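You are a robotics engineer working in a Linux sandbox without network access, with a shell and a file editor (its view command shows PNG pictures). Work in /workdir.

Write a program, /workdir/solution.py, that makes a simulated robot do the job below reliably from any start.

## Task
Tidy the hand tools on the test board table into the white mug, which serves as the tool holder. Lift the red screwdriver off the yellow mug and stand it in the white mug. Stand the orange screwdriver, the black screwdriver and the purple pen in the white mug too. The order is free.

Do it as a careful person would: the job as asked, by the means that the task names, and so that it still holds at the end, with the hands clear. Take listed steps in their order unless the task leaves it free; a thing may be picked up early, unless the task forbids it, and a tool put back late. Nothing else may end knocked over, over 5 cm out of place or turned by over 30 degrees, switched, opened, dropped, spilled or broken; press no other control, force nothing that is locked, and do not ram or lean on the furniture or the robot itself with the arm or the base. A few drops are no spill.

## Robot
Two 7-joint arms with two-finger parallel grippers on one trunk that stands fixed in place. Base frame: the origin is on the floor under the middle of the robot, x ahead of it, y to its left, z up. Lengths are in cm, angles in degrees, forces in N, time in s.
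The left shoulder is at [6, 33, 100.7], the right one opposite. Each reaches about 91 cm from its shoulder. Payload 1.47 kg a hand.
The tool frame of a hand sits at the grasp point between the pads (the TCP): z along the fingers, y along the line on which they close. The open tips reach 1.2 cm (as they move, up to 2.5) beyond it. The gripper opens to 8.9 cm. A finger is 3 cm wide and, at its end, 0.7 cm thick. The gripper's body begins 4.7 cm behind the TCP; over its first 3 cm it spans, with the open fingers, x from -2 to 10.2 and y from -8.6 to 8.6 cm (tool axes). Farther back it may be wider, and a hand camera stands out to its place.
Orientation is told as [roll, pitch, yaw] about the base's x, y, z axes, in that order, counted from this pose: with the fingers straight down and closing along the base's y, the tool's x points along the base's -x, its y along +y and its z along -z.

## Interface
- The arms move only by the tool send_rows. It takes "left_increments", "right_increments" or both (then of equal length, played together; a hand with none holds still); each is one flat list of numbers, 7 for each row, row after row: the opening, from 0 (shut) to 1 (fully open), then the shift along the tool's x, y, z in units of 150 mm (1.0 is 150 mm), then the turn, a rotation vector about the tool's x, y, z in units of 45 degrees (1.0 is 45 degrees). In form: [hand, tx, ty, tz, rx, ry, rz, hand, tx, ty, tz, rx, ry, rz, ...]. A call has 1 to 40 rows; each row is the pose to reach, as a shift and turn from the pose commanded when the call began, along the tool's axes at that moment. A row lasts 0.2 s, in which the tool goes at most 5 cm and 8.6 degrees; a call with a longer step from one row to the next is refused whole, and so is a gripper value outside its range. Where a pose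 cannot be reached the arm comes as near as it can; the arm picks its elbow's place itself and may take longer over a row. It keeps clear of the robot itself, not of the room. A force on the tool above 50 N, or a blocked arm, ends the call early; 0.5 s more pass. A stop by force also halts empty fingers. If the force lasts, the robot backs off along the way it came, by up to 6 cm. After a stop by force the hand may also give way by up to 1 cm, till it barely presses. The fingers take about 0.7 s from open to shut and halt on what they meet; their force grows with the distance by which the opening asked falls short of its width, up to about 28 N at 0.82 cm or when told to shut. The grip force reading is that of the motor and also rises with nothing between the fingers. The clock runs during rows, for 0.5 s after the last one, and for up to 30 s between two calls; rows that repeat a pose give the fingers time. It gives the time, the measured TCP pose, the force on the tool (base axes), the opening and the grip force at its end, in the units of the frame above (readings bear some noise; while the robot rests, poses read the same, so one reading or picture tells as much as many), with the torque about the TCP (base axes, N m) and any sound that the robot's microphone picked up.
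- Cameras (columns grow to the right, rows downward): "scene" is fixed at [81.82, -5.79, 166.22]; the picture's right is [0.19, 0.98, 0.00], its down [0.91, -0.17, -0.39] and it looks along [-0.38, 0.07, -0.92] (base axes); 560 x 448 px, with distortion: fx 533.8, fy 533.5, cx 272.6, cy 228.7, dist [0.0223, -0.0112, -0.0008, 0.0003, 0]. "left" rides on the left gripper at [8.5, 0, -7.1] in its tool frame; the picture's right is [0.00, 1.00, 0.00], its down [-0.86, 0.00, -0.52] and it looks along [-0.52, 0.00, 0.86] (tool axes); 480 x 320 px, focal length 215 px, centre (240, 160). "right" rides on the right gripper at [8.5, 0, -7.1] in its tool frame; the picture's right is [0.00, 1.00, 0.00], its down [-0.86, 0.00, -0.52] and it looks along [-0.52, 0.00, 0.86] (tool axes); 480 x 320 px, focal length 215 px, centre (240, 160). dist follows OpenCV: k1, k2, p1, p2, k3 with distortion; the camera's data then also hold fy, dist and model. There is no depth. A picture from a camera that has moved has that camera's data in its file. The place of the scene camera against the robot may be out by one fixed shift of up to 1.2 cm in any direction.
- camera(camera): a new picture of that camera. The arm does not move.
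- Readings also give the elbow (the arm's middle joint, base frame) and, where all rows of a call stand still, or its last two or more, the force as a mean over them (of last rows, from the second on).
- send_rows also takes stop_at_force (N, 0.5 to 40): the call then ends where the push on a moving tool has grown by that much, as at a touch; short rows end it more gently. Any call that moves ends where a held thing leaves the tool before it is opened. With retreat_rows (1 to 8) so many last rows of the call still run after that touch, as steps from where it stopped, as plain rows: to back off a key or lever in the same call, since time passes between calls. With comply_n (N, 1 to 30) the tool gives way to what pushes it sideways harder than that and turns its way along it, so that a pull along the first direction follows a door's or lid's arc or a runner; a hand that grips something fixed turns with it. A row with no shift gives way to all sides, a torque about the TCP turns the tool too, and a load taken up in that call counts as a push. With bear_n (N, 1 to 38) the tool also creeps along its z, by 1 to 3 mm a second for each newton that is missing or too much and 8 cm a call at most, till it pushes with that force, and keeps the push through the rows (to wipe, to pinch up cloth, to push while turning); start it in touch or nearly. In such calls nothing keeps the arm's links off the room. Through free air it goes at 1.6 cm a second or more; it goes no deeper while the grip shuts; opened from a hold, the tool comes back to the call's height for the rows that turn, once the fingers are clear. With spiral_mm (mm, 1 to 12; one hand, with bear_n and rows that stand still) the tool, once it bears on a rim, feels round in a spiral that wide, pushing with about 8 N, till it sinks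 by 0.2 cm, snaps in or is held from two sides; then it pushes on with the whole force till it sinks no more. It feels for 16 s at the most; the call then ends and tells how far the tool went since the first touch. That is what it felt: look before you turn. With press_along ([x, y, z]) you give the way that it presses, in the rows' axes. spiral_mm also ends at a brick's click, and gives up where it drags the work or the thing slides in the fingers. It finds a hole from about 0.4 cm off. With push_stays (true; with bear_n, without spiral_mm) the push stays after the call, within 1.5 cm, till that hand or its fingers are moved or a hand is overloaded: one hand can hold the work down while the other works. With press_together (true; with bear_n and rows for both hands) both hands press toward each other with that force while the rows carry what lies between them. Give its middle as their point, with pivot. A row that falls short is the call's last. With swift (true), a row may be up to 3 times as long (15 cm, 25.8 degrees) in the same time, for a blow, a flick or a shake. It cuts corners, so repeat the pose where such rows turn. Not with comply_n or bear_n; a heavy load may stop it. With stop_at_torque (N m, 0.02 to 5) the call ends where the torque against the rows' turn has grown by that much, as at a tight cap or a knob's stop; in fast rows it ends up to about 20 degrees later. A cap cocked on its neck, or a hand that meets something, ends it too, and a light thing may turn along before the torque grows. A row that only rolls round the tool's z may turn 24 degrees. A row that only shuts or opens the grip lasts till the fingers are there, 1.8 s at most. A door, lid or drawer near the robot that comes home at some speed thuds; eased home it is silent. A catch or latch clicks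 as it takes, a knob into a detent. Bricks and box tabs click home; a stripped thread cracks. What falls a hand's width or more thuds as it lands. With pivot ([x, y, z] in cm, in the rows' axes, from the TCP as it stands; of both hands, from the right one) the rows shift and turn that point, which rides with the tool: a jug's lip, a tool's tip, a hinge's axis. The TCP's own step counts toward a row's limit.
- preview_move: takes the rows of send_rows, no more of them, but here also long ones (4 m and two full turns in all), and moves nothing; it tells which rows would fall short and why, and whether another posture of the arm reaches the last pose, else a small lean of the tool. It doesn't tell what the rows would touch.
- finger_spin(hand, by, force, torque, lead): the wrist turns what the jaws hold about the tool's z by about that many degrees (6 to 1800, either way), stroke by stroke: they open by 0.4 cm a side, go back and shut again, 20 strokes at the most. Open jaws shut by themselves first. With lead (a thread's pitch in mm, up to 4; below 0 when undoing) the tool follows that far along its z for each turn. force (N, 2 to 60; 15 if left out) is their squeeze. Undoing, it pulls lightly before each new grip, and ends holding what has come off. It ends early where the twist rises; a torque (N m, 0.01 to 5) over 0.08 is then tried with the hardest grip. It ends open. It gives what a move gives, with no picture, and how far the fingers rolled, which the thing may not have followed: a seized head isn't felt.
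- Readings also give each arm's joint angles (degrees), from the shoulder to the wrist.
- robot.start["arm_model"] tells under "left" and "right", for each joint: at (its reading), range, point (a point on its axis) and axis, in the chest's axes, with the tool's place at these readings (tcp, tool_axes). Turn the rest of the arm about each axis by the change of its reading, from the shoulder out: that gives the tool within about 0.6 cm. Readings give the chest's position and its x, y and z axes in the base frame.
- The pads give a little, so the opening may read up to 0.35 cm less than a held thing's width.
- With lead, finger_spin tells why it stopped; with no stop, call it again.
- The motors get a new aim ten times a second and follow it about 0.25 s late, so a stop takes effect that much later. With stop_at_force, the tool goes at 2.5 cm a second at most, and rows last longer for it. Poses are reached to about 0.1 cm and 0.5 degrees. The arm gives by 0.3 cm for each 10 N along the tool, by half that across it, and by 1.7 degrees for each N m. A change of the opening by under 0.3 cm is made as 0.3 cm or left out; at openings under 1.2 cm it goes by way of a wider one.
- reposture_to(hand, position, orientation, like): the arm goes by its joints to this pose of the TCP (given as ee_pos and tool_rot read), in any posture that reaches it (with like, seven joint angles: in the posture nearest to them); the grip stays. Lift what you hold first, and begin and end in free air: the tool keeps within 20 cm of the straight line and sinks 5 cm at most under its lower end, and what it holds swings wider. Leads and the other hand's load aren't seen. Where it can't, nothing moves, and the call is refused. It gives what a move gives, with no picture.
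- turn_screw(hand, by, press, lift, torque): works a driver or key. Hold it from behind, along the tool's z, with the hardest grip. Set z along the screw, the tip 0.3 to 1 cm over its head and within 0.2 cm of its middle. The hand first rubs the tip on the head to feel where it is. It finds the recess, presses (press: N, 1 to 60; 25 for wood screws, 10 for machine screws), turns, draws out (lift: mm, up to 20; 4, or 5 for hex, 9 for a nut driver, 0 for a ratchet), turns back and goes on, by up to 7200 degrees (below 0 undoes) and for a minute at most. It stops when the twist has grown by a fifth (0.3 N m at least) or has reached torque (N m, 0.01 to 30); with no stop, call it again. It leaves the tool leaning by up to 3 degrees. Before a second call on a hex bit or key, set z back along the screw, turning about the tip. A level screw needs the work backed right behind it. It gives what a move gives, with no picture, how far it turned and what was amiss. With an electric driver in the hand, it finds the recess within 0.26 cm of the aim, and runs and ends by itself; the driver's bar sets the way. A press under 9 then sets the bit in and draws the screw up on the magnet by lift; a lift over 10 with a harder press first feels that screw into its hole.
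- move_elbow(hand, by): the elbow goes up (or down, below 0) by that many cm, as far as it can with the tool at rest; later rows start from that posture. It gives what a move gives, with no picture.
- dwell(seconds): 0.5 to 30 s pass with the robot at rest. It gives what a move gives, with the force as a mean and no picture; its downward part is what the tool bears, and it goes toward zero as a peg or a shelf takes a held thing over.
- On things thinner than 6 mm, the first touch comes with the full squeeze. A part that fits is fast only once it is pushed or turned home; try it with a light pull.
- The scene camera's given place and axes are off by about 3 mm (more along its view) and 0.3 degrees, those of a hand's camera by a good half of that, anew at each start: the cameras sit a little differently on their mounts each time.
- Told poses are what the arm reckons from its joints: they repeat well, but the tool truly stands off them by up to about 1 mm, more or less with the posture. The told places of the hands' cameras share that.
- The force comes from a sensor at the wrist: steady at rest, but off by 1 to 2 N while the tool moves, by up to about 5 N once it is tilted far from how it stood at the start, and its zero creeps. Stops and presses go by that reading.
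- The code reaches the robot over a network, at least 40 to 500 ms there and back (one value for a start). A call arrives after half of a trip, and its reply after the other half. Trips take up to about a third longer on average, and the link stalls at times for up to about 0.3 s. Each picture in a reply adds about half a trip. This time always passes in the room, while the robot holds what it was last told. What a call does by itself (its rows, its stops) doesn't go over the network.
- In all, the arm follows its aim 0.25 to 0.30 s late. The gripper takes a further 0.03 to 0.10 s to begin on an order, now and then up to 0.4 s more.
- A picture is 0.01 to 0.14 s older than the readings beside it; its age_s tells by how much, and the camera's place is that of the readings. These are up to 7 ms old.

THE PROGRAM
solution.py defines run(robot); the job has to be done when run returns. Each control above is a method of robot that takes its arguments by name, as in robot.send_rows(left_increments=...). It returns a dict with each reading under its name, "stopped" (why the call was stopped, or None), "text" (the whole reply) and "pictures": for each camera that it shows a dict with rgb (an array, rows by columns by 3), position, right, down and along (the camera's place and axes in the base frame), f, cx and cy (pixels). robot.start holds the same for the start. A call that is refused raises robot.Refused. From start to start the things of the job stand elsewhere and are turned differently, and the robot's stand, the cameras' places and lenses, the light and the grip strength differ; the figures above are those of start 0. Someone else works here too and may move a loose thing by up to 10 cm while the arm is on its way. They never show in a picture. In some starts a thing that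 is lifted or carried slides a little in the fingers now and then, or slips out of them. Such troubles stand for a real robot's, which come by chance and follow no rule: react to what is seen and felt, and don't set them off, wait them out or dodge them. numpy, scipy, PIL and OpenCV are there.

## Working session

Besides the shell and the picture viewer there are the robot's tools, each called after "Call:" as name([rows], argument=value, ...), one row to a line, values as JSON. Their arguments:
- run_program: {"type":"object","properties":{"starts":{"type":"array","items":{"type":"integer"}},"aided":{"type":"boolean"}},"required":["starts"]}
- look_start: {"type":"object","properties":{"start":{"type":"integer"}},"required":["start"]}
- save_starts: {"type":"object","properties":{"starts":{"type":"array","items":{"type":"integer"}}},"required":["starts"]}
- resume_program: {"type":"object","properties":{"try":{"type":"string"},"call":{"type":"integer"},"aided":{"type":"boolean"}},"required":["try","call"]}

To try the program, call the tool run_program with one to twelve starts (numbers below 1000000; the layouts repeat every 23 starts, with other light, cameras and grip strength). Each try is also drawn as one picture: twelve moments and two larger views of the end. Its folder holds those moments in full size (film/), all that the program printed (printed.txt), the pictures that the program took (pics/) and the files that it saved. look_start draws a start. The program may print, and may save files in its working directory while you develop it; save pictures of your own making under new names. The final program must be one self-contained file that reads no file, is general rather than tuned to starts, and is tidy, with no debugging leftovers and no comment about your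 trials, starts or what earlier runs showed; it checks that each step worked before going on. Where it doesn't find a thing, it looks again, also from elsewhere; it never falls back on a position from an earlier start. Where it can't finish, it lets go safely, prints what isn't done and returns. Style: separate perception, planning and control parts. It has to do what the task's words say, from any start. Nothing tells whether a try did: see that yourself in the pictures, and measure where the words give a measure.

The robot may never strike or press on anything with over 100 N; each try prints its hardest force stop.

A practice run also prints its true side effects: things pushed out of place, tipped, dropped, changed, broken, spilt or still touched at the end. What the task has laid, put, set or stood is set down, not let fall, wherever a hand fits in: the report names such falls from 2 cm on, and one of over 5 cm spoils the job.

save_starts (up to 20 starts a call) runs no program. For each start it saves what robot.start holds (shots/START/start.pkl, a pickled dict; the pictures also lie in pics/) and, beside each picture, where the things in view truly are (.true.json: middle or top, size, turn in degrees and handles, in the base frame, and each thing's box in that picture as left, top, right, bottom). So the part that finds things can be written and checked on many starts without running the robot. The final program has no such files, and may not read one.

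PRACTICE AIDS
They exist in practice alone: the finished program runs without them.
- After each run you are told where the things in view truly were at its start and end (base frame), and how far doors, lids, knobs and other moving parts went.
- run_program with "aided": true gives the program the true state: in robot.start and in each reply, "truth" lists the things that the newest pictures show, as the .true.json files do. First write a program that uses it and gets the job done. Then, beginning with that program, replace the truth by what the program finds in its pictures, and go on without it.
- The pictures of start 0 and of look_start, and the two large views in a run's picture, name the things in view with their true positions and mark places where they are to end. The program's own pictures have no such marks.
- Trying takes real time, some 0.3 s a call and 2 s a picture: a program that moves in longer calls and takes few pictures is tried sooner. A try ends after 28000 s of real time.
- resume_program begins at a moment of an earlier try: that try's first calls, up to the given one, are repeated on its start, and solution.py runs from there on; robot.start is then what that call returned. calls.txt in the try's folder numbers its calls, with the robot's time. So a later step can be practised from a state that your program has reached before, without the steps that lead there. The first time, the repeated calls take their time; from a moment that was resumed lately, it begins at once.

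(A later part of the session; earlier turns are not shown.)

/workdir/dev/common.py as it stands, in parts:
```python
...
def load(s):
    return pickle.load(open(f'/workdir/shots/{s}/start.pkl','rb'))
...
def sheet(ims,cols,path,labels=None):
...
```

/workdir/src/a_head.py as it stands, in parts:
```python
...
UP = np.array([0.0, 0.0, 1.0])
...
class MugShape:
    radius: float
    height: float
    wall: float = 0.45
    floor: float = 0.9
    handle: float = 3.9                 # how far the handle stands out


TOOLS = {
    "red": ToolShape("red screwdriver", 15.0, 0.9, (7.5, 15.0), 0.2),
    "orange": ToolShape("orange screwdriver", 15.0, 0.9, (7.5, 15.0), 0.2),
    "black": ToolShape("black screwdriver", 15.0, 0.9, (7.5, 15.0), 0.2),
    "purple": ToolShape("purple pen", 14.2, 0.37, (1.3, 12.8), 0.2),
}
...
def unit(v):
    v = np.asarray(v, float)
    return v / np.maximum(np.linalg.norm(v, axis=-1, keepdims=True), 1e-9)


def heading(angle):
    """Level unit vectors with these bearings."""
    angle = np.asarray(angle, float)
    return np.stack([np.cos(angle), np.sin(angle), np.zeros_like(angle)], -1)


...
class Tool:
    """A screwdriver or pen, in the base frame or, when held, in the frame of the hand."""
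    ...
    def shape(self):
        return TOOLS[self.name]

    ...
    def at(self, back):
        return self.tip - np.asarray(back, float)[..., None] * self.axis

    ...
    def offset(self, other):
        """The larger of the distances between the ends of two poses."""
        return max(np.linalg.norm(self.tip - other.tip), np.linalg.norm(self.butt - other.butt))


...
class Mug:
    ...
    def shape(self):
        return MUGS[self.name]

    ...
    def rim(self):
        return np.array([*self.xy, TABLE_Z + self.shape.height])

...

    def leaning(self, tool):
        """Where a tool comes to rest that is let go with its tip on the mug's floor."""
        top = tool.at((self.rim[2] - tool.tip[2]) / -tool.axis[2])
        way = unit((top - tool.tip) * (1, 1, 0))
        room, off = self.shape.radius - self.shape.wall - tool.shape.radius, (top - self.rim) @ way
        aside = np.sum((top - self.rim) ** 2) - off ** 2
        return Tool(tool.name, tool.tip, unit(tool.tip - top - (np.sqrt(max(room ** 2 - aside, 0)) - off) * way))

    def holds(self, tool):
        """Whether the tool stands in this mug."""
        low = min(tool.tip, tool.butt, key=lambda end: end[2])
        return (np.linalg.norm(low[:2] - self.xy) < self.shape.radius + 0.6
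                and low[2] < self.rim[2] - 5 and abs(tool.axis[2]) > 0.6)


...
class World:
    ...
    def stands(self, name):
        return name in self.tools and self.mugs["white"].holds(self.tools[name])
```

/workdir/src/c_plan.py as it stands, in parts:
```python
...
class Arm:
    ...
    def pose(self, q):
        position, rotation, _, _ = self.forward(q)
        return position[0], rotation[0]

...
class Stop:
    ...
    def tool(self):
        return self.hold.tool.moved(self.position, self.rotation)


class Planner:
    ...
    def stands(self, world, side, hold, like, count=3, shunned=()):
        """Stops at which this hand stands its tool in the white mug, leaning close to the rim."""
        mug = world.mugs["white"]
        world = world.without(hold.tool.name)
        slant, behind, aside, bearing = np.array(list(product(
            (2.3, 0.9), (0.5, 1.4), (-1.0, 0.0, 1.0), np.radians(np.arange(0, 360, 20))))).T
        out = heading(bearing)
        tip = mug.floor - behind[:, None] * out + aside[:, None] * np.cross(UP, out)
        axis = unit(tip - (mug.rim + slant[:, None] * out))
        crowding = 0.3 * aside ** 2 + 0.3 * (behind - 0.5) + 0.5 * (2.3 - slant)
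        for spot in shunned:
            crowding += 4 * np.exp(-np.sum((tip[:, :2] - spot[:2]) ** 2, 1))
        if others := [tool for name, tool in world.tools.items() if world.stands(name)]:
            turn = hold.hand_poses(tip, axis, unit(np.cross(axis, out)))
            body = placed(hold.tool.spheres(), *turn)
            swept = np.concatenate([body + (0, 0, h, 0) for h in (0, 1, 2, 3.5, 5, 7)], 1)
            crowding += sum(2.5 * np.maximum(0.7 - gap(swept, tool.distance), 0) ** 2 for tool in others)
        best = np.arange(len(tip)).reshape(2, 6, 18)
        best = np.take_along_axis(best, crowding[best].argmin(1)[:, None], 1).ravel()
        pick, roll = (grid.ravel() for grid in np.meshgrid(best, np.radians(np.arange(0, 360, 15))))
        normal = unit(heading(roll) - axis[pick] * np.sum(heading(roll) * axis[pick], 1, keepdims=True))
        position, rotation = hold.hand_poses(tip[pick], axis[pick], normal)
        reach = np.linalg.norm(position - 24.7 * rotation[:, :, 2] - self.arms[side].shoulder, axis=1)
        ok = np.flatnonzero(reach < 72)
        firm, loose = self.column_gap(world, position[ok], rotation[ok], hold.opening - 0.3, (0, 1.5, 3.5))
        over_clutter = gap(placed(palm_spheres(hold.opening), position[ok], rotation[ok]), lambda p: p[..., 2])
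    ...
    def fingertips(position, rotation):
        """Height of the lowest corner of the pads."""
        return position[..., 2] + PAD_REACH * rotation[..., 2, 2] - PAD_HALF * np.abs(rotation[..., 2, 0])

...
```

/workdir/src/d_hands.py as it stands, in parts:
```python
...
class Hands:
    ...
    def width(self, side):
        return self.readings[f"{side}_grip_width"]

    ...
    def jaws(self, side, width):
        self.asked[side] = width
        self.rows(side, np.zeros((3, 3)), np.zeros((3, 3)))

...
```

```bash
cd /workdir; cat src/d_hands.py dev/spy.py dev/x_aided.py dev/common.py dev/tw.py dev/top.py dev/build.py
```

```text
# =====================================================================================
# Control
# =====================================================================================

FINGERS_DOWN = np.diag([-1.0, 1.0, -1.0])               # the pose from which orientations count
ROW_SHIFT, ROW_TURN = 15.0, np.radians(45)              # the units of a row
TOUCH = 3.0                                             # force in N that counts as a touch


class Hands:
    """The robot's controls, and its latest readings."""

    def __init__(self, robot):
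        self.robot = robot
        self.readings, self.joints = {}, {}
        self.note(robot.start)
        self.asked = {side: self.width(side) for side in SIDES}

    def note(self, reply):
        self.readings.update(reply)
        for side in SIDES:
            self.joints[side] = np.radians(self.readings[f"{side}_joint angles"])
        return reply

    def pose(self, side):
        angles = self.readings[f"{side}_tool_rot"]
        return (np.array(self.readings[f"{side}_ee_pos"], float),
                Rotation.from_euler("xyz", angles, degrees=True).as_matrix() @ FINGERS_DOWN)

    def width(self, side):
        return self.readings[f"{side}_grip_width"]

    def rows(self, side, shifts, turns, **options):
        opening = np.full(len(shifts), np.clip(self.asked[side] / FULL_OPENING, 0, 1))
        flat = np.c_[opening, shifts / ROW_SHIFT, turns / ROW_TURN].ravel().tolist()
        return self.note(self.robot.send_rows(**{f"{side}_increments": flat}, **options))

    def jaws(self, side, width):
        self.asked[side] = width
        self.rows(side, np.zeros((3, 3)), np.zeros((3, 3)))

    def line(self, side, position, rotation=None, step=2.0, guard=None):
        """Moves the tool straight to a pose, by step cm a row.  False if something stopped it."""
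        here, facing = self.pose(side)
        shift = facing.T @ (position - here)
        turn = np.zeros(3) if rotation is None else Rotation.from_matrix(facing.T @ rotation).as_rotvec()
        count = np.clip(np.ceil(max(np.linalg.norm(shift) / step, np.linalg.norm(turn) / 0.07)), 1, 40)
        share = np.arange(1, count + 1)[:, None] / count
        options = {} if guard is None else {"stop_at_force": guard}
        return not self.rows(side, share * shift, share * turn, **options)["stopped"]

    def shift(self, side, by, **options):
        return self.line(side, self.pose(side)[0] + by, **options)

    def swing(self, side, q, position, rotation):
        """Moves by the joints to a posture that has this pose.  False if it did not get there."""
        angles = Rotation.from_matrix(rotation @ FINGERS_DOWN).as_euler("xyz", degrees=True)
        try:
            reply = self.note(self.robot.reposture_to(
                hand=side, position=position.tolist(), orientation=angles.tolist(), like=np.degrees(q).tolist()))
        except self.robot.Refused:
            return False
        return not reply["stopped"]

    def picture(self, camera):
        return self.robot.camera(camera=camera)["pictures"][camera]


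import pickle as _pk, time as _tm
class Spy:
    """dev only: records calls, pictures and truth"""
    def __init__(s,robot):
        s.r=robot; s.start=robot.start; s.Refused=robot.Refused; s.state=dict(robot.start); s.log=[]; s.tag=''; s.n=0
        s.truth=robot.start.get('truth')
        s.log.append(dict(tag='start',n=0,pictures=robot.start['pictures'],state={k:v for k,v in s.state.items() if k not in('pictures','text','truth')},truth=s.truth))
    def __getattr__(s,name):
        f=getattr(s.r,name)
        def call(**k):
            try: r=f(**k)
            except s.r.Refused as x:
                print('   !REFUSED',name,x); raise
            s.n+=1
            s.state.update(r)
            if r.get('truth') is not None: s.truth=r['truth']
            if name=='reposture_to':
                dev=np.array(k['like'])-r[k['hand']+'_joint angles']
                if np.abs(dev).max()>8 and (abs(k['like'][1])>12 or np.abs(dev[[1,3,4,5,6]]).max()>8): print('   !DEV',k['hand'],np.round(k['like']),dev.round())
            if r.get('stopped') and 'as much as was asked' not in r['stopped']: print('   !STOP',s.n,name,r['stopped'][:200])
            for key in r:
                if 'sound' in key or 'heard' in key or 'microphone' in key: print('   !SOUND',s.n,key,r[key])
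            if r.get('pictures'):
                s.log.append(dict(tag=s.tag,n=s.n,pictures=r['pictures'],state={k:v for k,v in s.state.items() if k not in('pictures','text','truth','arm_model')},truth=r.get('truth')))
            return r
        return call
    def save(s): _pk.dump(s.log,open('log.pkl','wb'))

def run(robot):
    robot=Spy(robot)
    np.set_printoptions(precision=2,suppress=True,linewidth=170)
    try: job(robot)
    finally: robot.save()
def tool_from(t,name):
    a=heading(np.radians(t['yaw'])); tl=np.radians(t['tilt'])
    ax=a*np.cos(tl)-UP*np.sin(tl)
    return Tool(name,np.array(t['centre'])+ax*TOOLS[name].length/2,ax)
def job(robot):
    H=Hands(robot); st=robot.start
    P=Planner({h:Arm(st['arm_model'][h],np.array(st['chest position']),st['chest axes']) for h in SIDES},H.joints)
    w=World(); low=[]
    for t in st['truth']:
        if t['name']=='mug':
            a=np.radians(t['yaw']); n='white' if t['size'][2]>10 else 'yellow'
            w.mugs[n]=Mug(n,np.array(t['centre'][:2])-1.95*heading(a)[:2],a)
        if t['name']=='door entry panel': w.panel=Panel(np.array(t['centre'][:2]),np.radians(t['yaw']))
        if t['name']=='pen': w.tools['purple']=tool_from(t,'purple')
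        if t['name']=='terminal screwdriver':
            if t['centre'][2]>80: w.tools['red']=tool_from(t,'red')
            else: low.append(t)
    for t,n in zip(low,('orange','black')): w.tools[n]=tool_from(t,n)
    inw=heading(w.mugs['yellow'].handle-np.pi/2)
    w.table=Table(inw,w.mugs['yellow'].floor@inw-(18 if w.mugs['yellow'].xy[0]>56 and abs(inw[1])<.1 else 8.8))
    def pic(c,tag,held=None):
        robot.tag=tag; H.picture(c)
        T=robot.truth or []
        rods=[t for t in T if t['name'] in('pen','terminal screwdriver')]
        names=list(w.tools)
        if rods:
            C=np.array([[np.linalg.norm((held if held is not None and held.name==n else w.tools[n]).at(7.3)-t['centre'])+100*((t['name']=='pen')!=(n=='purple')) for n in names] for t in rods])
            for i,j in zip(*optimize.linear_sum_assignment(C)):
                n=names[j]; new=tool_from(rods[i],n)
                if (held is None or held.name!=n) and new.offset(w.tools[n])>0.7: print('   moved',tag,n,w.tools[n].tip,w.tools[n].axis,'->',new.tip,new.axis)
                w.tools[n]=new
        for t in T:
            if t['name']=='mug':
                a=np.radians(t['yaw']); n='white' if t['size'][2]>10 else 'yellow'
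                m=Mug(n,np.array(t['centre'][:2])-1.95*heading(a)[:2],a)
                if np.linalg.norm(m.xy-w.mugs[n].xy)>0.3: print('   MUG moved',tag,n,w.mugs[n].xy,m.xy,t['yaw'],t['tilt'])
                w.mugs[n]=m
            if t['name']=='door entry panel' and np.linalg.norm(w.panel.xy-t['centre'][:2])>0.5: print('   PANEL moved',t); w.panel=Panel(np.array(t['centre'][:2]),np.radians(t['yaw']))
    def go(side,q,load=None,park=True):
        tw=SIDES[side=='left']
        if park and travel(H.joints[tw],PARKED)>0.3: go(tw,PARKED,None,False)
        path=P.route(w,side,q,load)
        if path is None: print('NO ROUTE'); return False
        for b in path:
            a=H.joints[side]; n=int(np.ceil(np.abs((b-a)*[1,1,1,1,.8,.8,.6]).max()/0.6))
            for qq in np.linspace(a,b,n+1)[1:]:
                H.swing(side,qq,*P.arms[side].pose(qq))
                if load and H.width(side)<0.25: return False
        return True
    def inhand(side,hold,tag):
        exp=hold.tool.moved(*H.pose(side)); pic(side,tag,exp)
        t=w.tools[exp.name].seen_from(*H.pose(side))
        print('   hand',tag,'w',H.width(side),H.readings[side+'_grip_force'],'dgrip',t.at(13)-hold.tool.at(13),'dtip',t.tip-hold.tool.tip,'t',H.readings['time'])
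    def fetch(n):
        r=P.direct(w,w.tools[n]); rel=False
        if not r or r[0]>7:
            rr=P.relay(w,w.tools[n],lambda p:(p-w.mugs['yellow'].floor)@np.cross(UP,inw)+28)
            if rr and (not r or rr[0]+1<r[0]): r=rr; rel=True
        if not r: print('no plan',n); return
        c,g,p=r; side=g.side; hold=g.hold; a=hold.tool.axis
        print(n,side,'relay' if rel else '',round(c,1),'beta',np.degrees(np.arctan2(a[2],a[0])).round())
        old=w.tools[n]
        H.jaws(side,hold.opening)
        if not go(side,g.above): return
        pic(side,'hover '+n)
        if w.tools[n].offset(old)>0.5: return
        H.line(side,g.position+5*UP,g.rotation); pic(side,'near '+n)
        if w.tools[n].offset(old)>0.5: H.shift(side,(g.rise-5)*UP); return
        H.line(side,g.position+1.0*UP,g.rotation,step=0.5,guard=TOUCH)
        lying=P.fingertips(g.position,g.rotation)<TABLE_Z+0.3
        free=H.line(side,g.position-(0.5 if lying else 0)*UP,g.rotation,step=0.15,guard=TOUCH)
        z=P.fingertips(*H.pose(side))
        if not free: H.shift(side,0.08*UP)
        H.jaws(side,0); print('   touch',not free,round(z,2),round(P.fingertips(*H.pose(side)),2))
        inhand(side,hold,'closed '+n)
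        H.shift(side,g.rise*UP,step=1.5)
        inhand(side,hold,'lifted '+n)
        if H.width(side)<0.25: print('   LOST'); pic('scene','lost'); return
        if not go(side,p.above,hold.tool): print('   LOST on way'); pic('scene','lost'); pic(side,'lost'); return
        inhand(side,hold,'above '+n); pic('scene','above '+n,hold.tool.moved(*H.pose(side)))
        if not rel:
            p2=P.stands(w,side,hold,H.joints[side],1)
            if p2 and np.linalg.norm(p2[0].position-p.position)>3: p=p2[0]; go(side,p.above,hold.tool); print('   replanned')
        free=H.line(side,p.position+6*UP,p.rotation,step=0.5,guard=TOUCH)
        inhand(side,hold,'mid '+n)
        free=free and H.line(side,p.position+1.0*UP,p.rotation,step=0.4,guard=TOUCH)
        free=free and H.line(side,p.position-1.2*UP,p.rotation,step=0.15,guard=TOUCH)
        print('   set',not free,(H.pose(side)[0]-p.position),H.readings[side+'_ft_force'],'tip',p.tool.tip-w.mugs['white'].floor,p.tool.axis)
        inhand(side,hold,'down '+n)
        H.jaws(side,hold.opening-0.3)
        H.shift(side,4*UP,step=0.6); H.shift(side,(p.rise-4)*UP)
        w.tools[n]=p.tool if rel else w.mugs['white'].leaning(p.tool)
        pic(side,'left '+n)
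        if not rel:
            v=P.viewpoint(w,w.mugs['white'].rim,25,(side,))
            if v: H.jaws(side,8.9); go(*v); pic(side,'mug '+n)
    for side in SIDES:
        if gap(placed(palm_spheres(8.9),*[x[None] for x in H.pose(side)]),lambda p:p[...,2])[0]<115: H.line(side,np.array([*H.pose(side)[0][:2],113]))
    for side in SIDES: go(side,PARKED,None,False)
    pic('scene','parked'); pic('left','parked'); pic('right','parked')
    v=P.viewpoint(w,w.mugs['white'].rim,25); go(*v); pic(v[0],'mug')
    for n in TOOLS:
        for k in range(4):
            if w.stands(n) or w.tools[n].tip[2]<60: break
            fetch(n)
    for side in SIDES: go(side,PARKED,None,False)
    pic('scene','end')
    print('END',{n:w.stands(n) for n in TOOLS})
    for n,t in w.tools.items(): print('  ',n,t.tip-w.mugs['white'].floor,t.butt-w.mugs['white'].floor)
import pickle, json, glob, os, numpy as np, cv2
def load(s):
    return pickle.load(open(f'/workdir/shots/{s}/start.pkl','rb'))
def truth(s):
    out=[]
    for c in ['scene','left','right']:
        for t in json.load(open(f'/workdir/shots/{s}/pics/000_{c}.true.json'))['things']:
            if not any(t['centre']==o['centre'] for o in out): out.append(t)
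    return out
def starts():
    return sorted(int(os.path.basename(p)) for p in glob.glob('/workdir/shots/*'))
def sheet(ims,cols,path,labels=None):
    h=max(i.shape[0] for i in ims); w=max(i.shape[1] for i in ims)
    rows=(len(ims)+cols-1)//cols
    S=np.zeros((rows*h,cols*w,3),np.uint8)
    for k,i in enumerate(ims):
        i=np.ascontiguousarray(i.copy())
        if labels is not None: cv2.putText(i,str(labels[k]),(4,16),0,0.55,(0,255,255),2)
        S[k//cols*h:k//cols*h+i.shape[0],k%cols*w:k%cols*w+i.shape[1]]=i
    cv2.imwrite(path,S[...,::-1])
from common import *
import sys,time
def loadsrc(*parts):
    g=sys.modules['__main__'].__dict__
    for p in parts: exec(compile(open(f'/workdir/src/{p}.py').read(),f'/workdir/src/{p}.py','exec'),g)
    globals().update({k:v for k,v in g.items() if not k.startswith('__')})
def tool_from(t,name):
    a=heading(np.radians(t['yaw'])); tl=np.radians(t['tilt'])
    ax=a*np.cos(tl)-UP*np.sin(tl)
    return Tool(name,np.array(t['centre'])+ax*TOOLS[name].length/2,ax)
def true_world(s):
    T=truth(s); w=World(); low=[]
    for t in T:
        if t['name']=='mug':
            a=np.radians(t['yaw']); n='white' if t['size'][2]>10 else 'yellow'
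            w.mugs[n]=Mug(n,np.array(t['centre'][:2])-1.95*heading(a)[:2],a)
        if t['name']=='door entry panel': w.panel=Panel(np.array(t['centre'][:2]),np.radians(t['yaw']))
        if t['name']=='pen': w.tools['purple']=tool_from(t,'purple')
        if t['name']=='terminal screwdriver':
            if t['centre'][2]>80: w.tools['red']=tool_from(t,'red')
            else: low.append(t)
    for t,n in zip(low,('orange','black')): w.tools[n]=tool_from(t,n)
    inw=heading(w.mugs['yellow'].handle-np.pi/2)
    w.table=Table(inw,w.mugs['yellow'].floor@inw-(18 if s%23==15 else 8.8))
    return w
def planner(s):
    d=load(s)
    arms={h:Arm(d['arm_model'][h],np.array(d['chest position']),d['chest axes']) for h in SIDES}
    return Planner(arms,{h:PARKED.copy() for h in SIDES})
from common import *
def proj(p,X):
    d=X-p['position']; z=np.maximum(d@p['along'],1e-3)
    x=(d@p['right'])/z; y=(d@p['down'])/z
    if 'dist' in p:
        k1,k2,p1,p2,k3=p['dist']; r2=np.minimum(x*x+y*y,1); k=1+k1*r2+k2*r2*r2
        x,y=x*k+2*p1*x*y+p2*(r2+2*x*x),y*k+p1*(r2+2*y*y)+2*p2*x*y
    return np.stack([p['cx']+p['f']*x,p['cy']+p.get('fy',p['f'])*y],-1)
def top(p,z,o,yaw,ur,vr,s,grid=10):
    U,V=np.meshgrid(np.arange(ur[0],ur[1],1/s),np.arange(vr[1],vr[0],-1/s))
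    c,sn=np.cos(np.radians(yaw)),np.sin(np.radians(yaw))
    X=np.stack([o[0]+U*c-V*sn,o[1]+U*sn+V*c,0*U+z],-1)
    px=proj(p,X).astype(np.float32)
    im=cv2.remap(p['rgb'],px[...,0],px[...,1],cv2.INTER_CUBIC)
    if grid:
      for a in range(-200,200,grid):
        for b in range(-200,200,grid):
            cv2.circle(im,(int((a-ur[0])*s),int((vr[1]-b)*s)),3 if a==b==0 else 1,(0,255,0),-1)
    return im
if __name__=='__main__':
    ims=[]
    for s,c,z in((4,'scene',0),(13,'scene',73),(15,'scene',73),(12,'right',73)):
        t=[t for t in truth(s) if t['name']=='mug' and t['size'][2]<10][0]
        a=np.radians(t['yaw']); o=np.array(t['centre'][:2])-1.95*np.array([np.cos(a),np.sin(a)])
        ims.append(top(load(s)['pictures'][c],z,o if z else (0,0),t['yaw']-90 if z else 0,(-20,60) if z else (-70,90),(-70,50) if z else (-100,140),6 if z else 3))
    sheet(ims,4,'../v/a.png')
import sys
parts=sys.argv[1:] or ['a_head','b_see','c_plan','d_control']
import os
txt=''.join(open(f'/workdir/src/{p}.py' if os.path.exists(f'/workdir/src/{p}.py') else f'/workdir/dev/{p}.py').read() for p in parts)
open('/workdir/solution.py','w').write(txt)
```

```bash
cd /workdir; ls runs/007_start0 runs/007_start0/film | head -40; cat runs/007_start0/printed.txt | head -80
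```

```text
runs/007_start0:
calls.txt
film
film.png
log.pkl
pics
printed.txt
solution.py

runs/007_start0/film:
00_0s.png
01_13s.png
02_37s.png
03_53s.png
04_71s.png
05_93s.png
06_109s.png
07_137s.png
08_157s.png
09_185s.png
10_226s.png
11_244s.png
red left  2.8 beta 45.0
   touch False 82.17 82.18
   hand closed red w 1.79 28.0 dgrip [0.06 0.   0.05] dtip [ 0.08 -0.2   0.04] t 34.7
   hand lifted red w 1.76 28.0 dgrip [ 0.32 -0.02 -0.28] dtip [-0.5   0.01  0.47] t 36.8
   hand above red w 1.76 28.4 dgrip [ 0.04 -0.01 -0.04] dtip [-0.07 -0.05  0.07] t 41.3
   hand mid red w 1.76 28.1 dgrip [ 0.13 -0.   -0.06] dtip [-0.05 -0.05  0.12] t 46.9
   set True [ 0.01  0.01 -0.18] [0.0, 1.2, 1.5] tip [-0.09  0.49  0.  ] [-0.05  0.26 -0.96]
   hand down red w 1.76 28.2 dgrip [ 0.13 -0.02 -0.05] dtip [-0.01 -0.03  0.09] t 53.5
   moved left red red [78.3  7.7 73.9] [-0.06  0.33 -0.94] -> [77.67 10.38 73.44] [-0.08  0.48 -0.87]
orange right  4.5 beta 35.0
   touch True 72.97 73.03
   hand closed orange w 1.79 28.3 dgrip [ 0.15  0.11 -0.09] dtip [ 0.01 -0.11  0.11] t 87.2
   hand lifted orange w 1.79 28.1 dgrip [ 0.08  0.09 -0.14] dtip [-0.06 -0.14  0.06] t 90.5
   hand above orange w 1.76 27.8 dgrip [ 0.16 -0.37 -0.33] dtip [-0.34  0.23  0.31] t 97.1
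   hand mid orange w 1.76 27.7 dgrip [ 0.15 -0.37 -0.27] dtip [-0.34  0.23  0.36] t 102.5
   set True [-0.03  0.02 -0.3 ] [0.0, -0.3, 0.0] tip [ 1.07 -0.32  0.  ] [ 0.14 -0.25 -0.96]
   hand down orange w 1.76 28.5 dgrip [ 0.18 -0.34 -0.21] dtip [-0.24  0.17  0.35] t 109.2
   moved left orange orange [79.46  6.89 73.9 ] [ 0.17 -0.3  -0.94] -> [81.3   5.06 73.67] [ 0.28 -0.43 -0.86]
black left  7.6 beta 45.0
   touch True 73.02 73.12
   hand closed black w 1.79 28.2 dgrip [-0.02 -0.02  0.01] dtip [-0.   -0.02 -0.01] t 147.7
   hand lifted black w 1.79 27.8 dgrip [ 0.07  0.03 -0.09] dtip [-0.41  0.04  0.37] t 151.1
   hand above black w 1.79 28.4 dgrip [ 0.11 -0.07 -0.18] dtip [-0.59  0.26  0.46] t 157.0
   hand mid black w 1.79 27.4 dgrip [ 0.06 -0.06 -0.16] dtip [ 0.07  0.21 -0.17] t 162.4
   set True [ 0.02 -0.02  0.86] [-0.6, 1.2, 1.1] tip [-0.5  0.   0. ] [-0.27  0.   -0.96]
   moved down black red [77.73 10.29 73.44] [-0.08  0.48 -0.87] -> [79.98  8.9  73.15] [ 0.08  0.33 -0.94]
   hand down black w 1.79 28.1 dgrip [ 0.06 -0.03 -0.09] dtip [ 0.52  0.06 -0.58] t 167.5
   moved left black red [79.98  8.9  73.15] [ 0.08  0.33 -0.94] -> [79.67  8.12 72.79] [ 0.06  0.22 -0.97]
   moved left black black [77.88  7.2  73.9 ] [-0.33  0.   -0.94] -> [74.94  8.55 76.15] [-0.62  0.17 -0.77]
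purple right  7.5 beta 35.0
   touch True 73.01 73.09
   hand closed purple w 0.83 28.1 dgrip [ 0.05  0.02 -0.01] dtip [ 0.05  0.08 -0.01] t 203.8
   hand lifted purple w 0.72 27.4 dgrip [ 2.53  0.03 -1.99] dtip [-3.25 -0.11  2.6 ] t 207.2
   hand above purple w 0.72 27.7 dgrip [-0.09 -0.13  0.08] dtip [-0.17 -0.2   0.19] t 213.4
   hand mid purple w 0.72 28.0 dgrip [-0.13 -0.14  0.04] dtip [-0.35  0.01  0.34] t 218.9
   set True [ 0.02  0.09 -0.36] [0.1, 0.1, -0.1] tip [-0.26 -1.09  0.  ] [ 0.14 -0.24 -0.96]
   moved down purple black [74.94  8.55 76.15] [-0.62  0.17 -0.77] -> [75.46  9.54 75.89] [-0.54  0.3  -0.79]
   hand down purple w 0.72 28.3 dgrip [-0.13 -0.17  0.12] dtip [-0.1   0.02  0.08] t 225.8
   moved left purple purple [78.12  6.12 73.9 ] [ 0.2  -0.34 -0.92] -> [79.15  3.89 73.38] [ 0.19 -0.49 -0.85]
END {'red': np.True_, 'orange': np.True_, 'black': np.True_, 'purple': np.True_}
   red [ 1.12  0.53 -1.19] [ 0.31 -1.94 13.59]
   purple [ 0.76 -3.32 -0.52] [-1.93  3.71 11.52]
   orange [ 3.06 -1.95 -0.2 ] [-1.03  4.34 12.8 ]
   black [-2.92  2.33  1.99] [ 5.15 -2.14 13.81]
```

View /workdir/start0/pics/000_scene.png

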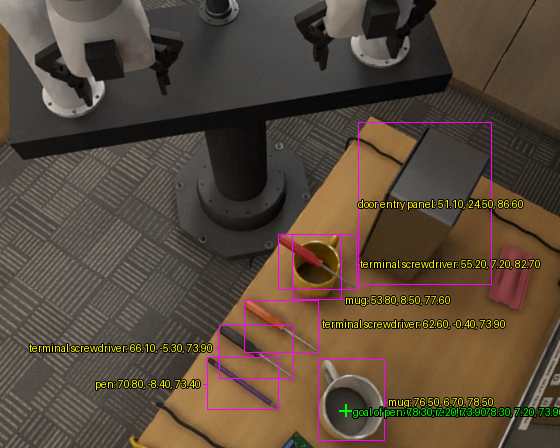

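```bash
cd /workdir/dev; cat > logsheet.py <<'E'
from common import *
import sys
L=pickle.load(open(glob.glob(f'/workdir/runs/{sys.argv[1]}*/log.pkl')[0],'rb'))
pat=sys.argv[2].split(',') if len(sys.argv)>2 else ['']
ims=[];lab=[]
for i,e in enumerate(L):
    for c,p in e['pictures'].items():
        t=f"{i} {e['tag']} {c}"
        if any(q in t or q==f'#{i}' for q in pat): ims.append(p['rgb']); lab.append(t)
print(len(ims))
sheet(ims,int(sys.argv[3]) if len(sys.argv)>3 else 4,'/workdir/v/a.png',lab)
E
python logsheet.py 007 hover,near,closed,lifted; cp ../v/a.png ../v/b.png;  python logsheet.py 007 "mid,down,left red,left orange,left black,left purple,mug "
```

```text
16
17
```

View /workdir/v/b.png

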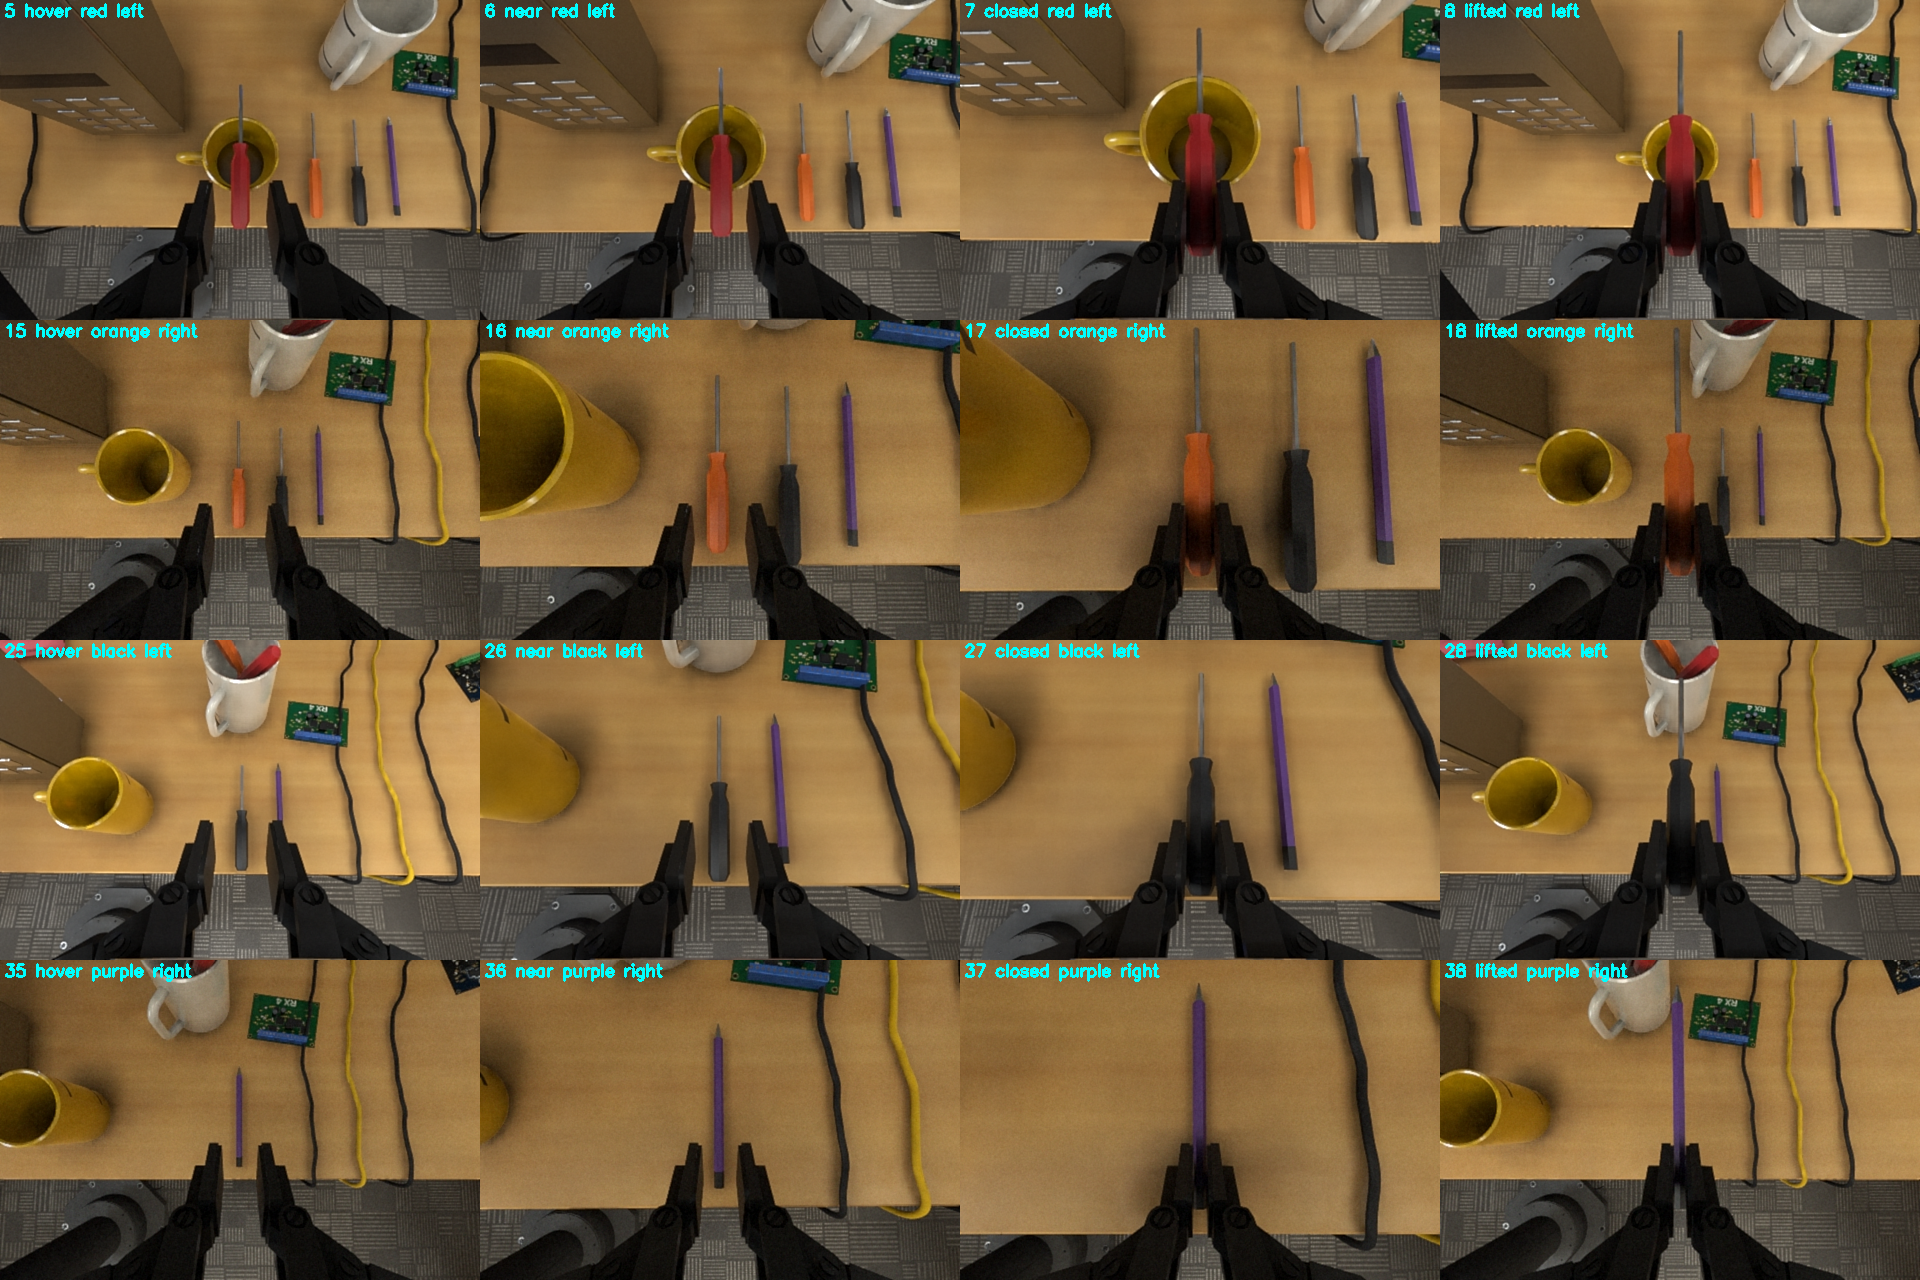

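View /workdir/v/a.png

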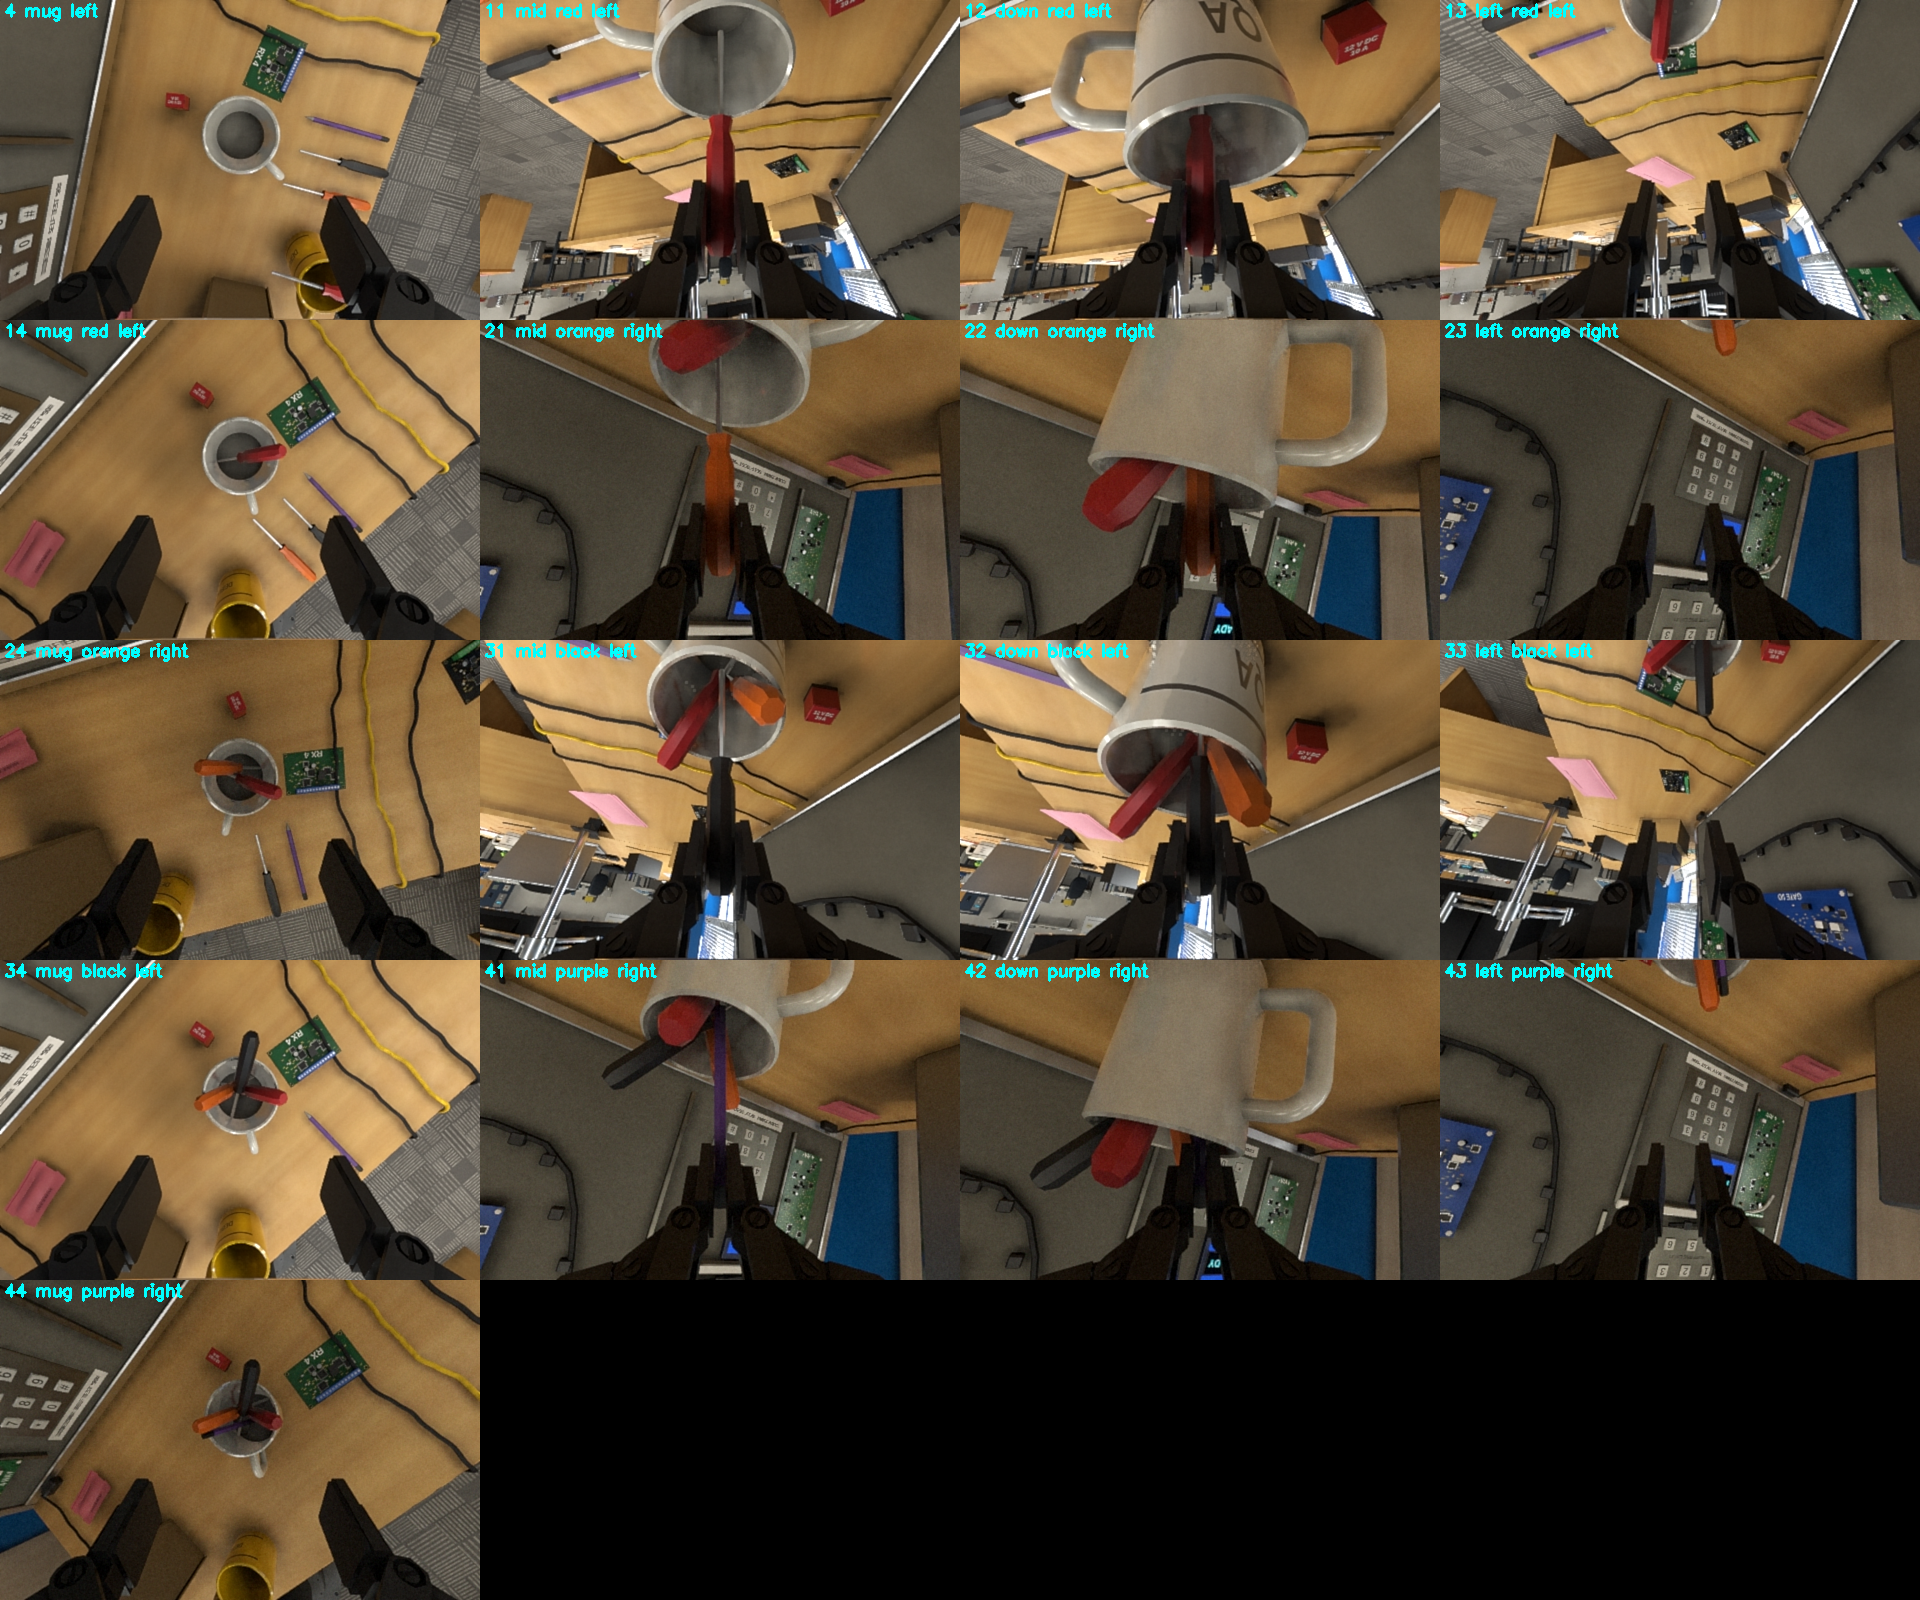

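```bash
cd /workdir; python - <<'E'
import re
p='src/a_head.py'; s=open(p).read()
s=s.replace("floor: float = 0.9","floor: float = 0.6")
a=s.index("    def leaning(self, tool):"); b=s.index("    def holds(self, tool):")
s=s[:a]+'''    def leaning(self, name, bearing):
        """A tool at rest in this mug, its tip at the far wall and its butt over the rim."""
        out, inner = heading(bearing), self.shape.radius - self.shape.wall
        tip = self.floor - (inner - 0.7) * out
        return Tool(name, tip, unit(tip - self.rim - (inner - 1.15 * TOOLS[name].radius) * out))

'''+s[b:]
open(p,'w').write(s)
p='src/c_plan.py'; s=open(p).read()
old=s[s.index("        slant, behind, aside, bearing = np.array(list(product("):s.index("        for spot in shunned:")]
new='''        slant, foot, aside, bearing = np.array(list(product(
            (2.5, 1.3), (1.2, 0.3, -0.8), (-1.0, 0.0, 1.0), np.radians(np.arange(0, 360, 20))))).T
        out = heading(bearing)
        tip = mug.floor + foot[:, None] * out + aside[:, None] * np.cross(UP, out)
        axis = unit(tip - (mug.rim + slant[:, None] * out))
        crowding = 0.3 * aside ** 2 + 0.5 * (2.5 - slant) + 2 * np.maximum(1.8 - slant + foot, 0)
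'''
s=s.replace(old,new)
s=s.replace("best = np.arange(len(tip)).reshape(2, 6, 18)","best = np.arange(len(tip)).reshape(2, 9, 18)")
open(p,'w').write(s)
p='dev/x_aided.py'; s=open(p).read()
s=s.replace("w.mugs['white'].leaning(p.tool)","w.mugs['white'].leaning(n,np.arctan2(-p.tool.axis[1],-p.tool.axis[0]))")
s=s.replace("if (held is None or held.name!=n) and new.offset(w.tools[n])>0.7: print","if (held is None or held.name!=n) and new.offset(w.tools[n])>0.7 and not w.stands(n): print")
s=s.replace("""        print('   hand',tag,""","""        if np.linalg.norm(t.at(7.5)-hold.tool.at(7.5))>0.3 or H.width(side)<0.3: print('   hand',tag,""")
s=s.replace("'dgrip',t.at(13)-hold.tool.at(13),'dtip',t.tip-hold.tool.tip","'dmid',t.at(7.5)-hold.tool.at(7.5),'dax',t.axis-hold.tool.axis")
s=s.replace("H.jaws(side,0); print('   touch',not free,round(z,2),round(P.fingertips(*H.pose(side)),2))","H.jaws(side,0)")
s=s.replace("    for n,t in w.tools.items(): print('  ',n,t.tip-w.mugs['white'].floor,t.butt-w.mugs['white'].floor)","    print([(n,round(t.at(7.3)[2],1),round(np.degrees(np.arccos(abs(t.axis[2]))))) for n,t in w.tools.items()])")
open(p,'w').write(s)
E
sed -n '/def stands(self, world, side/,/return self.stops/p' src/c_plan.py | head -24; cat dev/t_plan.py; cd dev; timeout 550 python t_plan.py 0 2 13 14 2>&1 | tail -30
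```

```text
    def stands(self, world, side, hold, like, count=3, shunned=()):
        """Stops at which this hand stands its tool in the white mug, leaning close to the rim."""
        mug = world.mugs["white"]
        world = world.without(hold.tool.name)
        slant, foot, aside, bearing = np.array(list(product(
            (2.5, 1.3), (1.2, 0.3, -0.8), (-1.0, 0.0, 1.0), np.radians(np.arange(0, 360, 20))))).T
        out = heading(bearing)
        tip = mug.floor + foot[:, None] * out + aside[:, None] * np.cross(UP, out)
        axis = unit(tip - (mug.rim + slant[:, None] * out))
        crowding = 0.3 * aside ** 2 + 0.5 * (2.5 - slant) + 2 * np.maximum(1.8 - slant + foot, 0)
        for spot in shunned:
            crowding += 4 * np.exp(-np.sum((tip[:, :2] - spot[:2]) ** 2, 1))
        if others := [tool for name, tool in world.tools.items() if world.stands(name)]:
            turn = hold.hand_poses(tip, axis, unit(np.cross(axis, out)))
            body = placed(hold.tool.spheres(), *turn)
            swept = np.concatenate([body + (0, 0, h, 0) for h in (0, 1, 2, 3.5, 5, 7)], 1)
            crowding += sum(2.5 * np.maximum(0.7 - gap(swept, tool.distance), 0) ** 2 for tool in others)
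        best = np.arange(len(tip)).reshape(2, 9, 18)
        best = np.take_along_axis(best, crowding[best].argmin(1)[:, None], 1).ravel()
        pick, roll = (grid.ravel() for grid in np.meshgrid(best, np.radians(np.arange(0, 360, 15))))
        normal = unit(heading(roll) - axis[pick] * np.sum(heading(roll) * axis[pick], 1, keepdims=True))
        position, rotation = hold.hand_poses(tip[pick], axis[pick], normal)
        reach = np.linalg.norm(position - 24.7 * rotation[:, :, 2] - self.arms[side].shoulder, axis=1)
        ok = np.flatnonzero(reach < 72)
from tw import *
loadsrc('a_head','c_plan')
np.set_printoptions(precision=1,suppress=True,linewidth=170)
D=lambda q:np.degrees(q).round().astype(int)
def beta(g): a=g.hold.tool.axis; return np.degrees(np.arctan2(a[2],a[0]))
for s in [int(a) for a in sys.argv[1:]] or [s for s in starts() if s<23]:
    w=true_world(s); P=planner(s)
    for n in TOOLS:
        t=time.time(); r=P.direct(w,w.tools[n])
        if not r or r[1].cost>4:
            rr=P.relay(w,w.tools[n],lambda p:np.full(p.shape[:-1],9.))
            if rr: 
                print(s,n,'  relay',r and round(r[0],1),rr[1].side,f'{rr[0]:.1f} g{rr[1].cost:.1f} b{beta(rr[1]):.0f}',D(rr[1].above),rr[2].tool.tip,rr[2].tool.axis,round(time.time()-t,1))
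                if not r or rr[0]<r[0]: w.tools[n]=rr[2].tool; r=P.direct(w,w.tools[n])
        t=time.time()-t
        if not r: print(s,n,'NONE',round(t,1)); continue
        c,g,p=r; P.joints[SIDES[g.side=='left']]=PARKED
        t1=time.time(); r1=P.route(w,g.side,g.above); P.joints[g.side]=g.above; r2=P.route(w,g.side,p.above,g.hold.tool); t1=time.time()-t1
        print(s,n,g.side,f'{c:.1f} g{g.cost:.1f} p{p.cost:.1f} b{beta(g):.0f} tilt {np.degrees(np.arccos(-p.rotation[2,2])):.0f} t{t:.1f} route',r1 and len(r1),r2 and len(r2),round(t1,1))
        w.tools[n]=w.mugs['white'].leaning(p.tool); P.joints[g.side]=p.above
    v=P.viewpoint(w,w.mugs['white'].rim,25); print('   view',v and (v[0],D(v[1])))
0 red left 2.9 g0.8 p1.8 b35 tilt 43 t0.5 route 3 2 0.2
Traceback (most recent call last):
  File "/workdir/dev/t_plan.py", line 20, in <module>
    w.tools[n]=w.mugs['white'].leaning(p.tool); P.joints[g.side]=p.above
               ~~~~~~~~~~~~~~~~~~~~~~~^^^^^^^^
TypeError: Mug.leaning() missing 1 required positional argument: 'bearing'
```

```bash
cd /workdir/dev; sed -i "s/leaning(p.tool)/leaning(n,np.arctan2(-p.tool.axis[1],-p.tool.axis[0]))/" t_plan.py; timeout 550 python t_plan.py 0 2 13 14 2>&1 | tail -30; python build.py a_head c_plan d_hands spy x_aided
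```

```text
0 red left 2.9 g0.8 p1.8 b35 tilt 43 t0.5 route 3 2 0.2
0 orange right 4.9 g1.0 p3.9 b35 tilt 50 t1.1 route 1 2 0.1
0 black right 5.3 g1.1 p3.9 b25 tilt 57 t1.2 route 1 2 0.0
0 purple right 5.9 g0.8 p4.9 b35 tilt 47 t0.7 route 1 1 0.0
   view ('right', array([29, 50,  0, 49,  0, 57, -1]))
2 red   relay 6.0 right 6.8 g3.3 b-14 [ 12 -16   0 137   4  78  11] [ 48.2 -64.5  74.2] [-0.5 -0.9 -0. ] 2.5
2 red right 6.0 g4.1 p1.8 b0 tilt 78 t2.5 route 1 2 0.1
2 orange   relay 9.7 right 7.2 g3.2 b-14 [ -5 -23   0 144  -1  73  -4] [ 59.8 -39.5  73.9] [ 0.5  0.9 -0. ] 2.5
2 orange right 2.8 g1.0 p1.6 b45 tilt 32 t2.8 route 1 3 0.1
2 black right 7.0 g3.2 p3.5 b12 tilt 73 t0.2 route 1 2 0.1
2 purple right 8.1 g3.2 p4.8 b25 tilt 56 t0.8 route 1 3 0.1
   view ('right', array([-12,  -5,  14, 121,   1,  54,   2]))
13 red left 2.3 g1.0 p1.2 b35 tilt 43 t0.3 route 3 3 0.3
13 orange left 3.3 g1.1 p2.0 b35 tilt 44 t0.5 route 2 1 0.0
13 black left 4.4 g1.5 p2.8 b45 tilt 39 t0.9 route 1 2 0.0
13 purple right 11.8 g2.9 p8.6 b180 tilt 92 t0.2 route 1 2 0.0
   view ('right', array([ 28,  34,   8,  84,  21,  27, -44]))
14 red left 2.4 g1.0 p1.3 b35 tilt 43 t0.2 route 3 2 0.3
14 orange left 3.2 g1.2 p1.8 b35 tilt 45 t0.3 route 1 1 0.0
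14 black left 4.3 g1.3 p2.8 b45 tilt 39 t0.8 route 1 2 0.0
14 purple right 9.2 g0.8 p8.1 b45 tilt 49 t0.5 route 1 2 0.0
   view ('right', array([ 32,  50,  19,  57, -14,  41,  21]))
```

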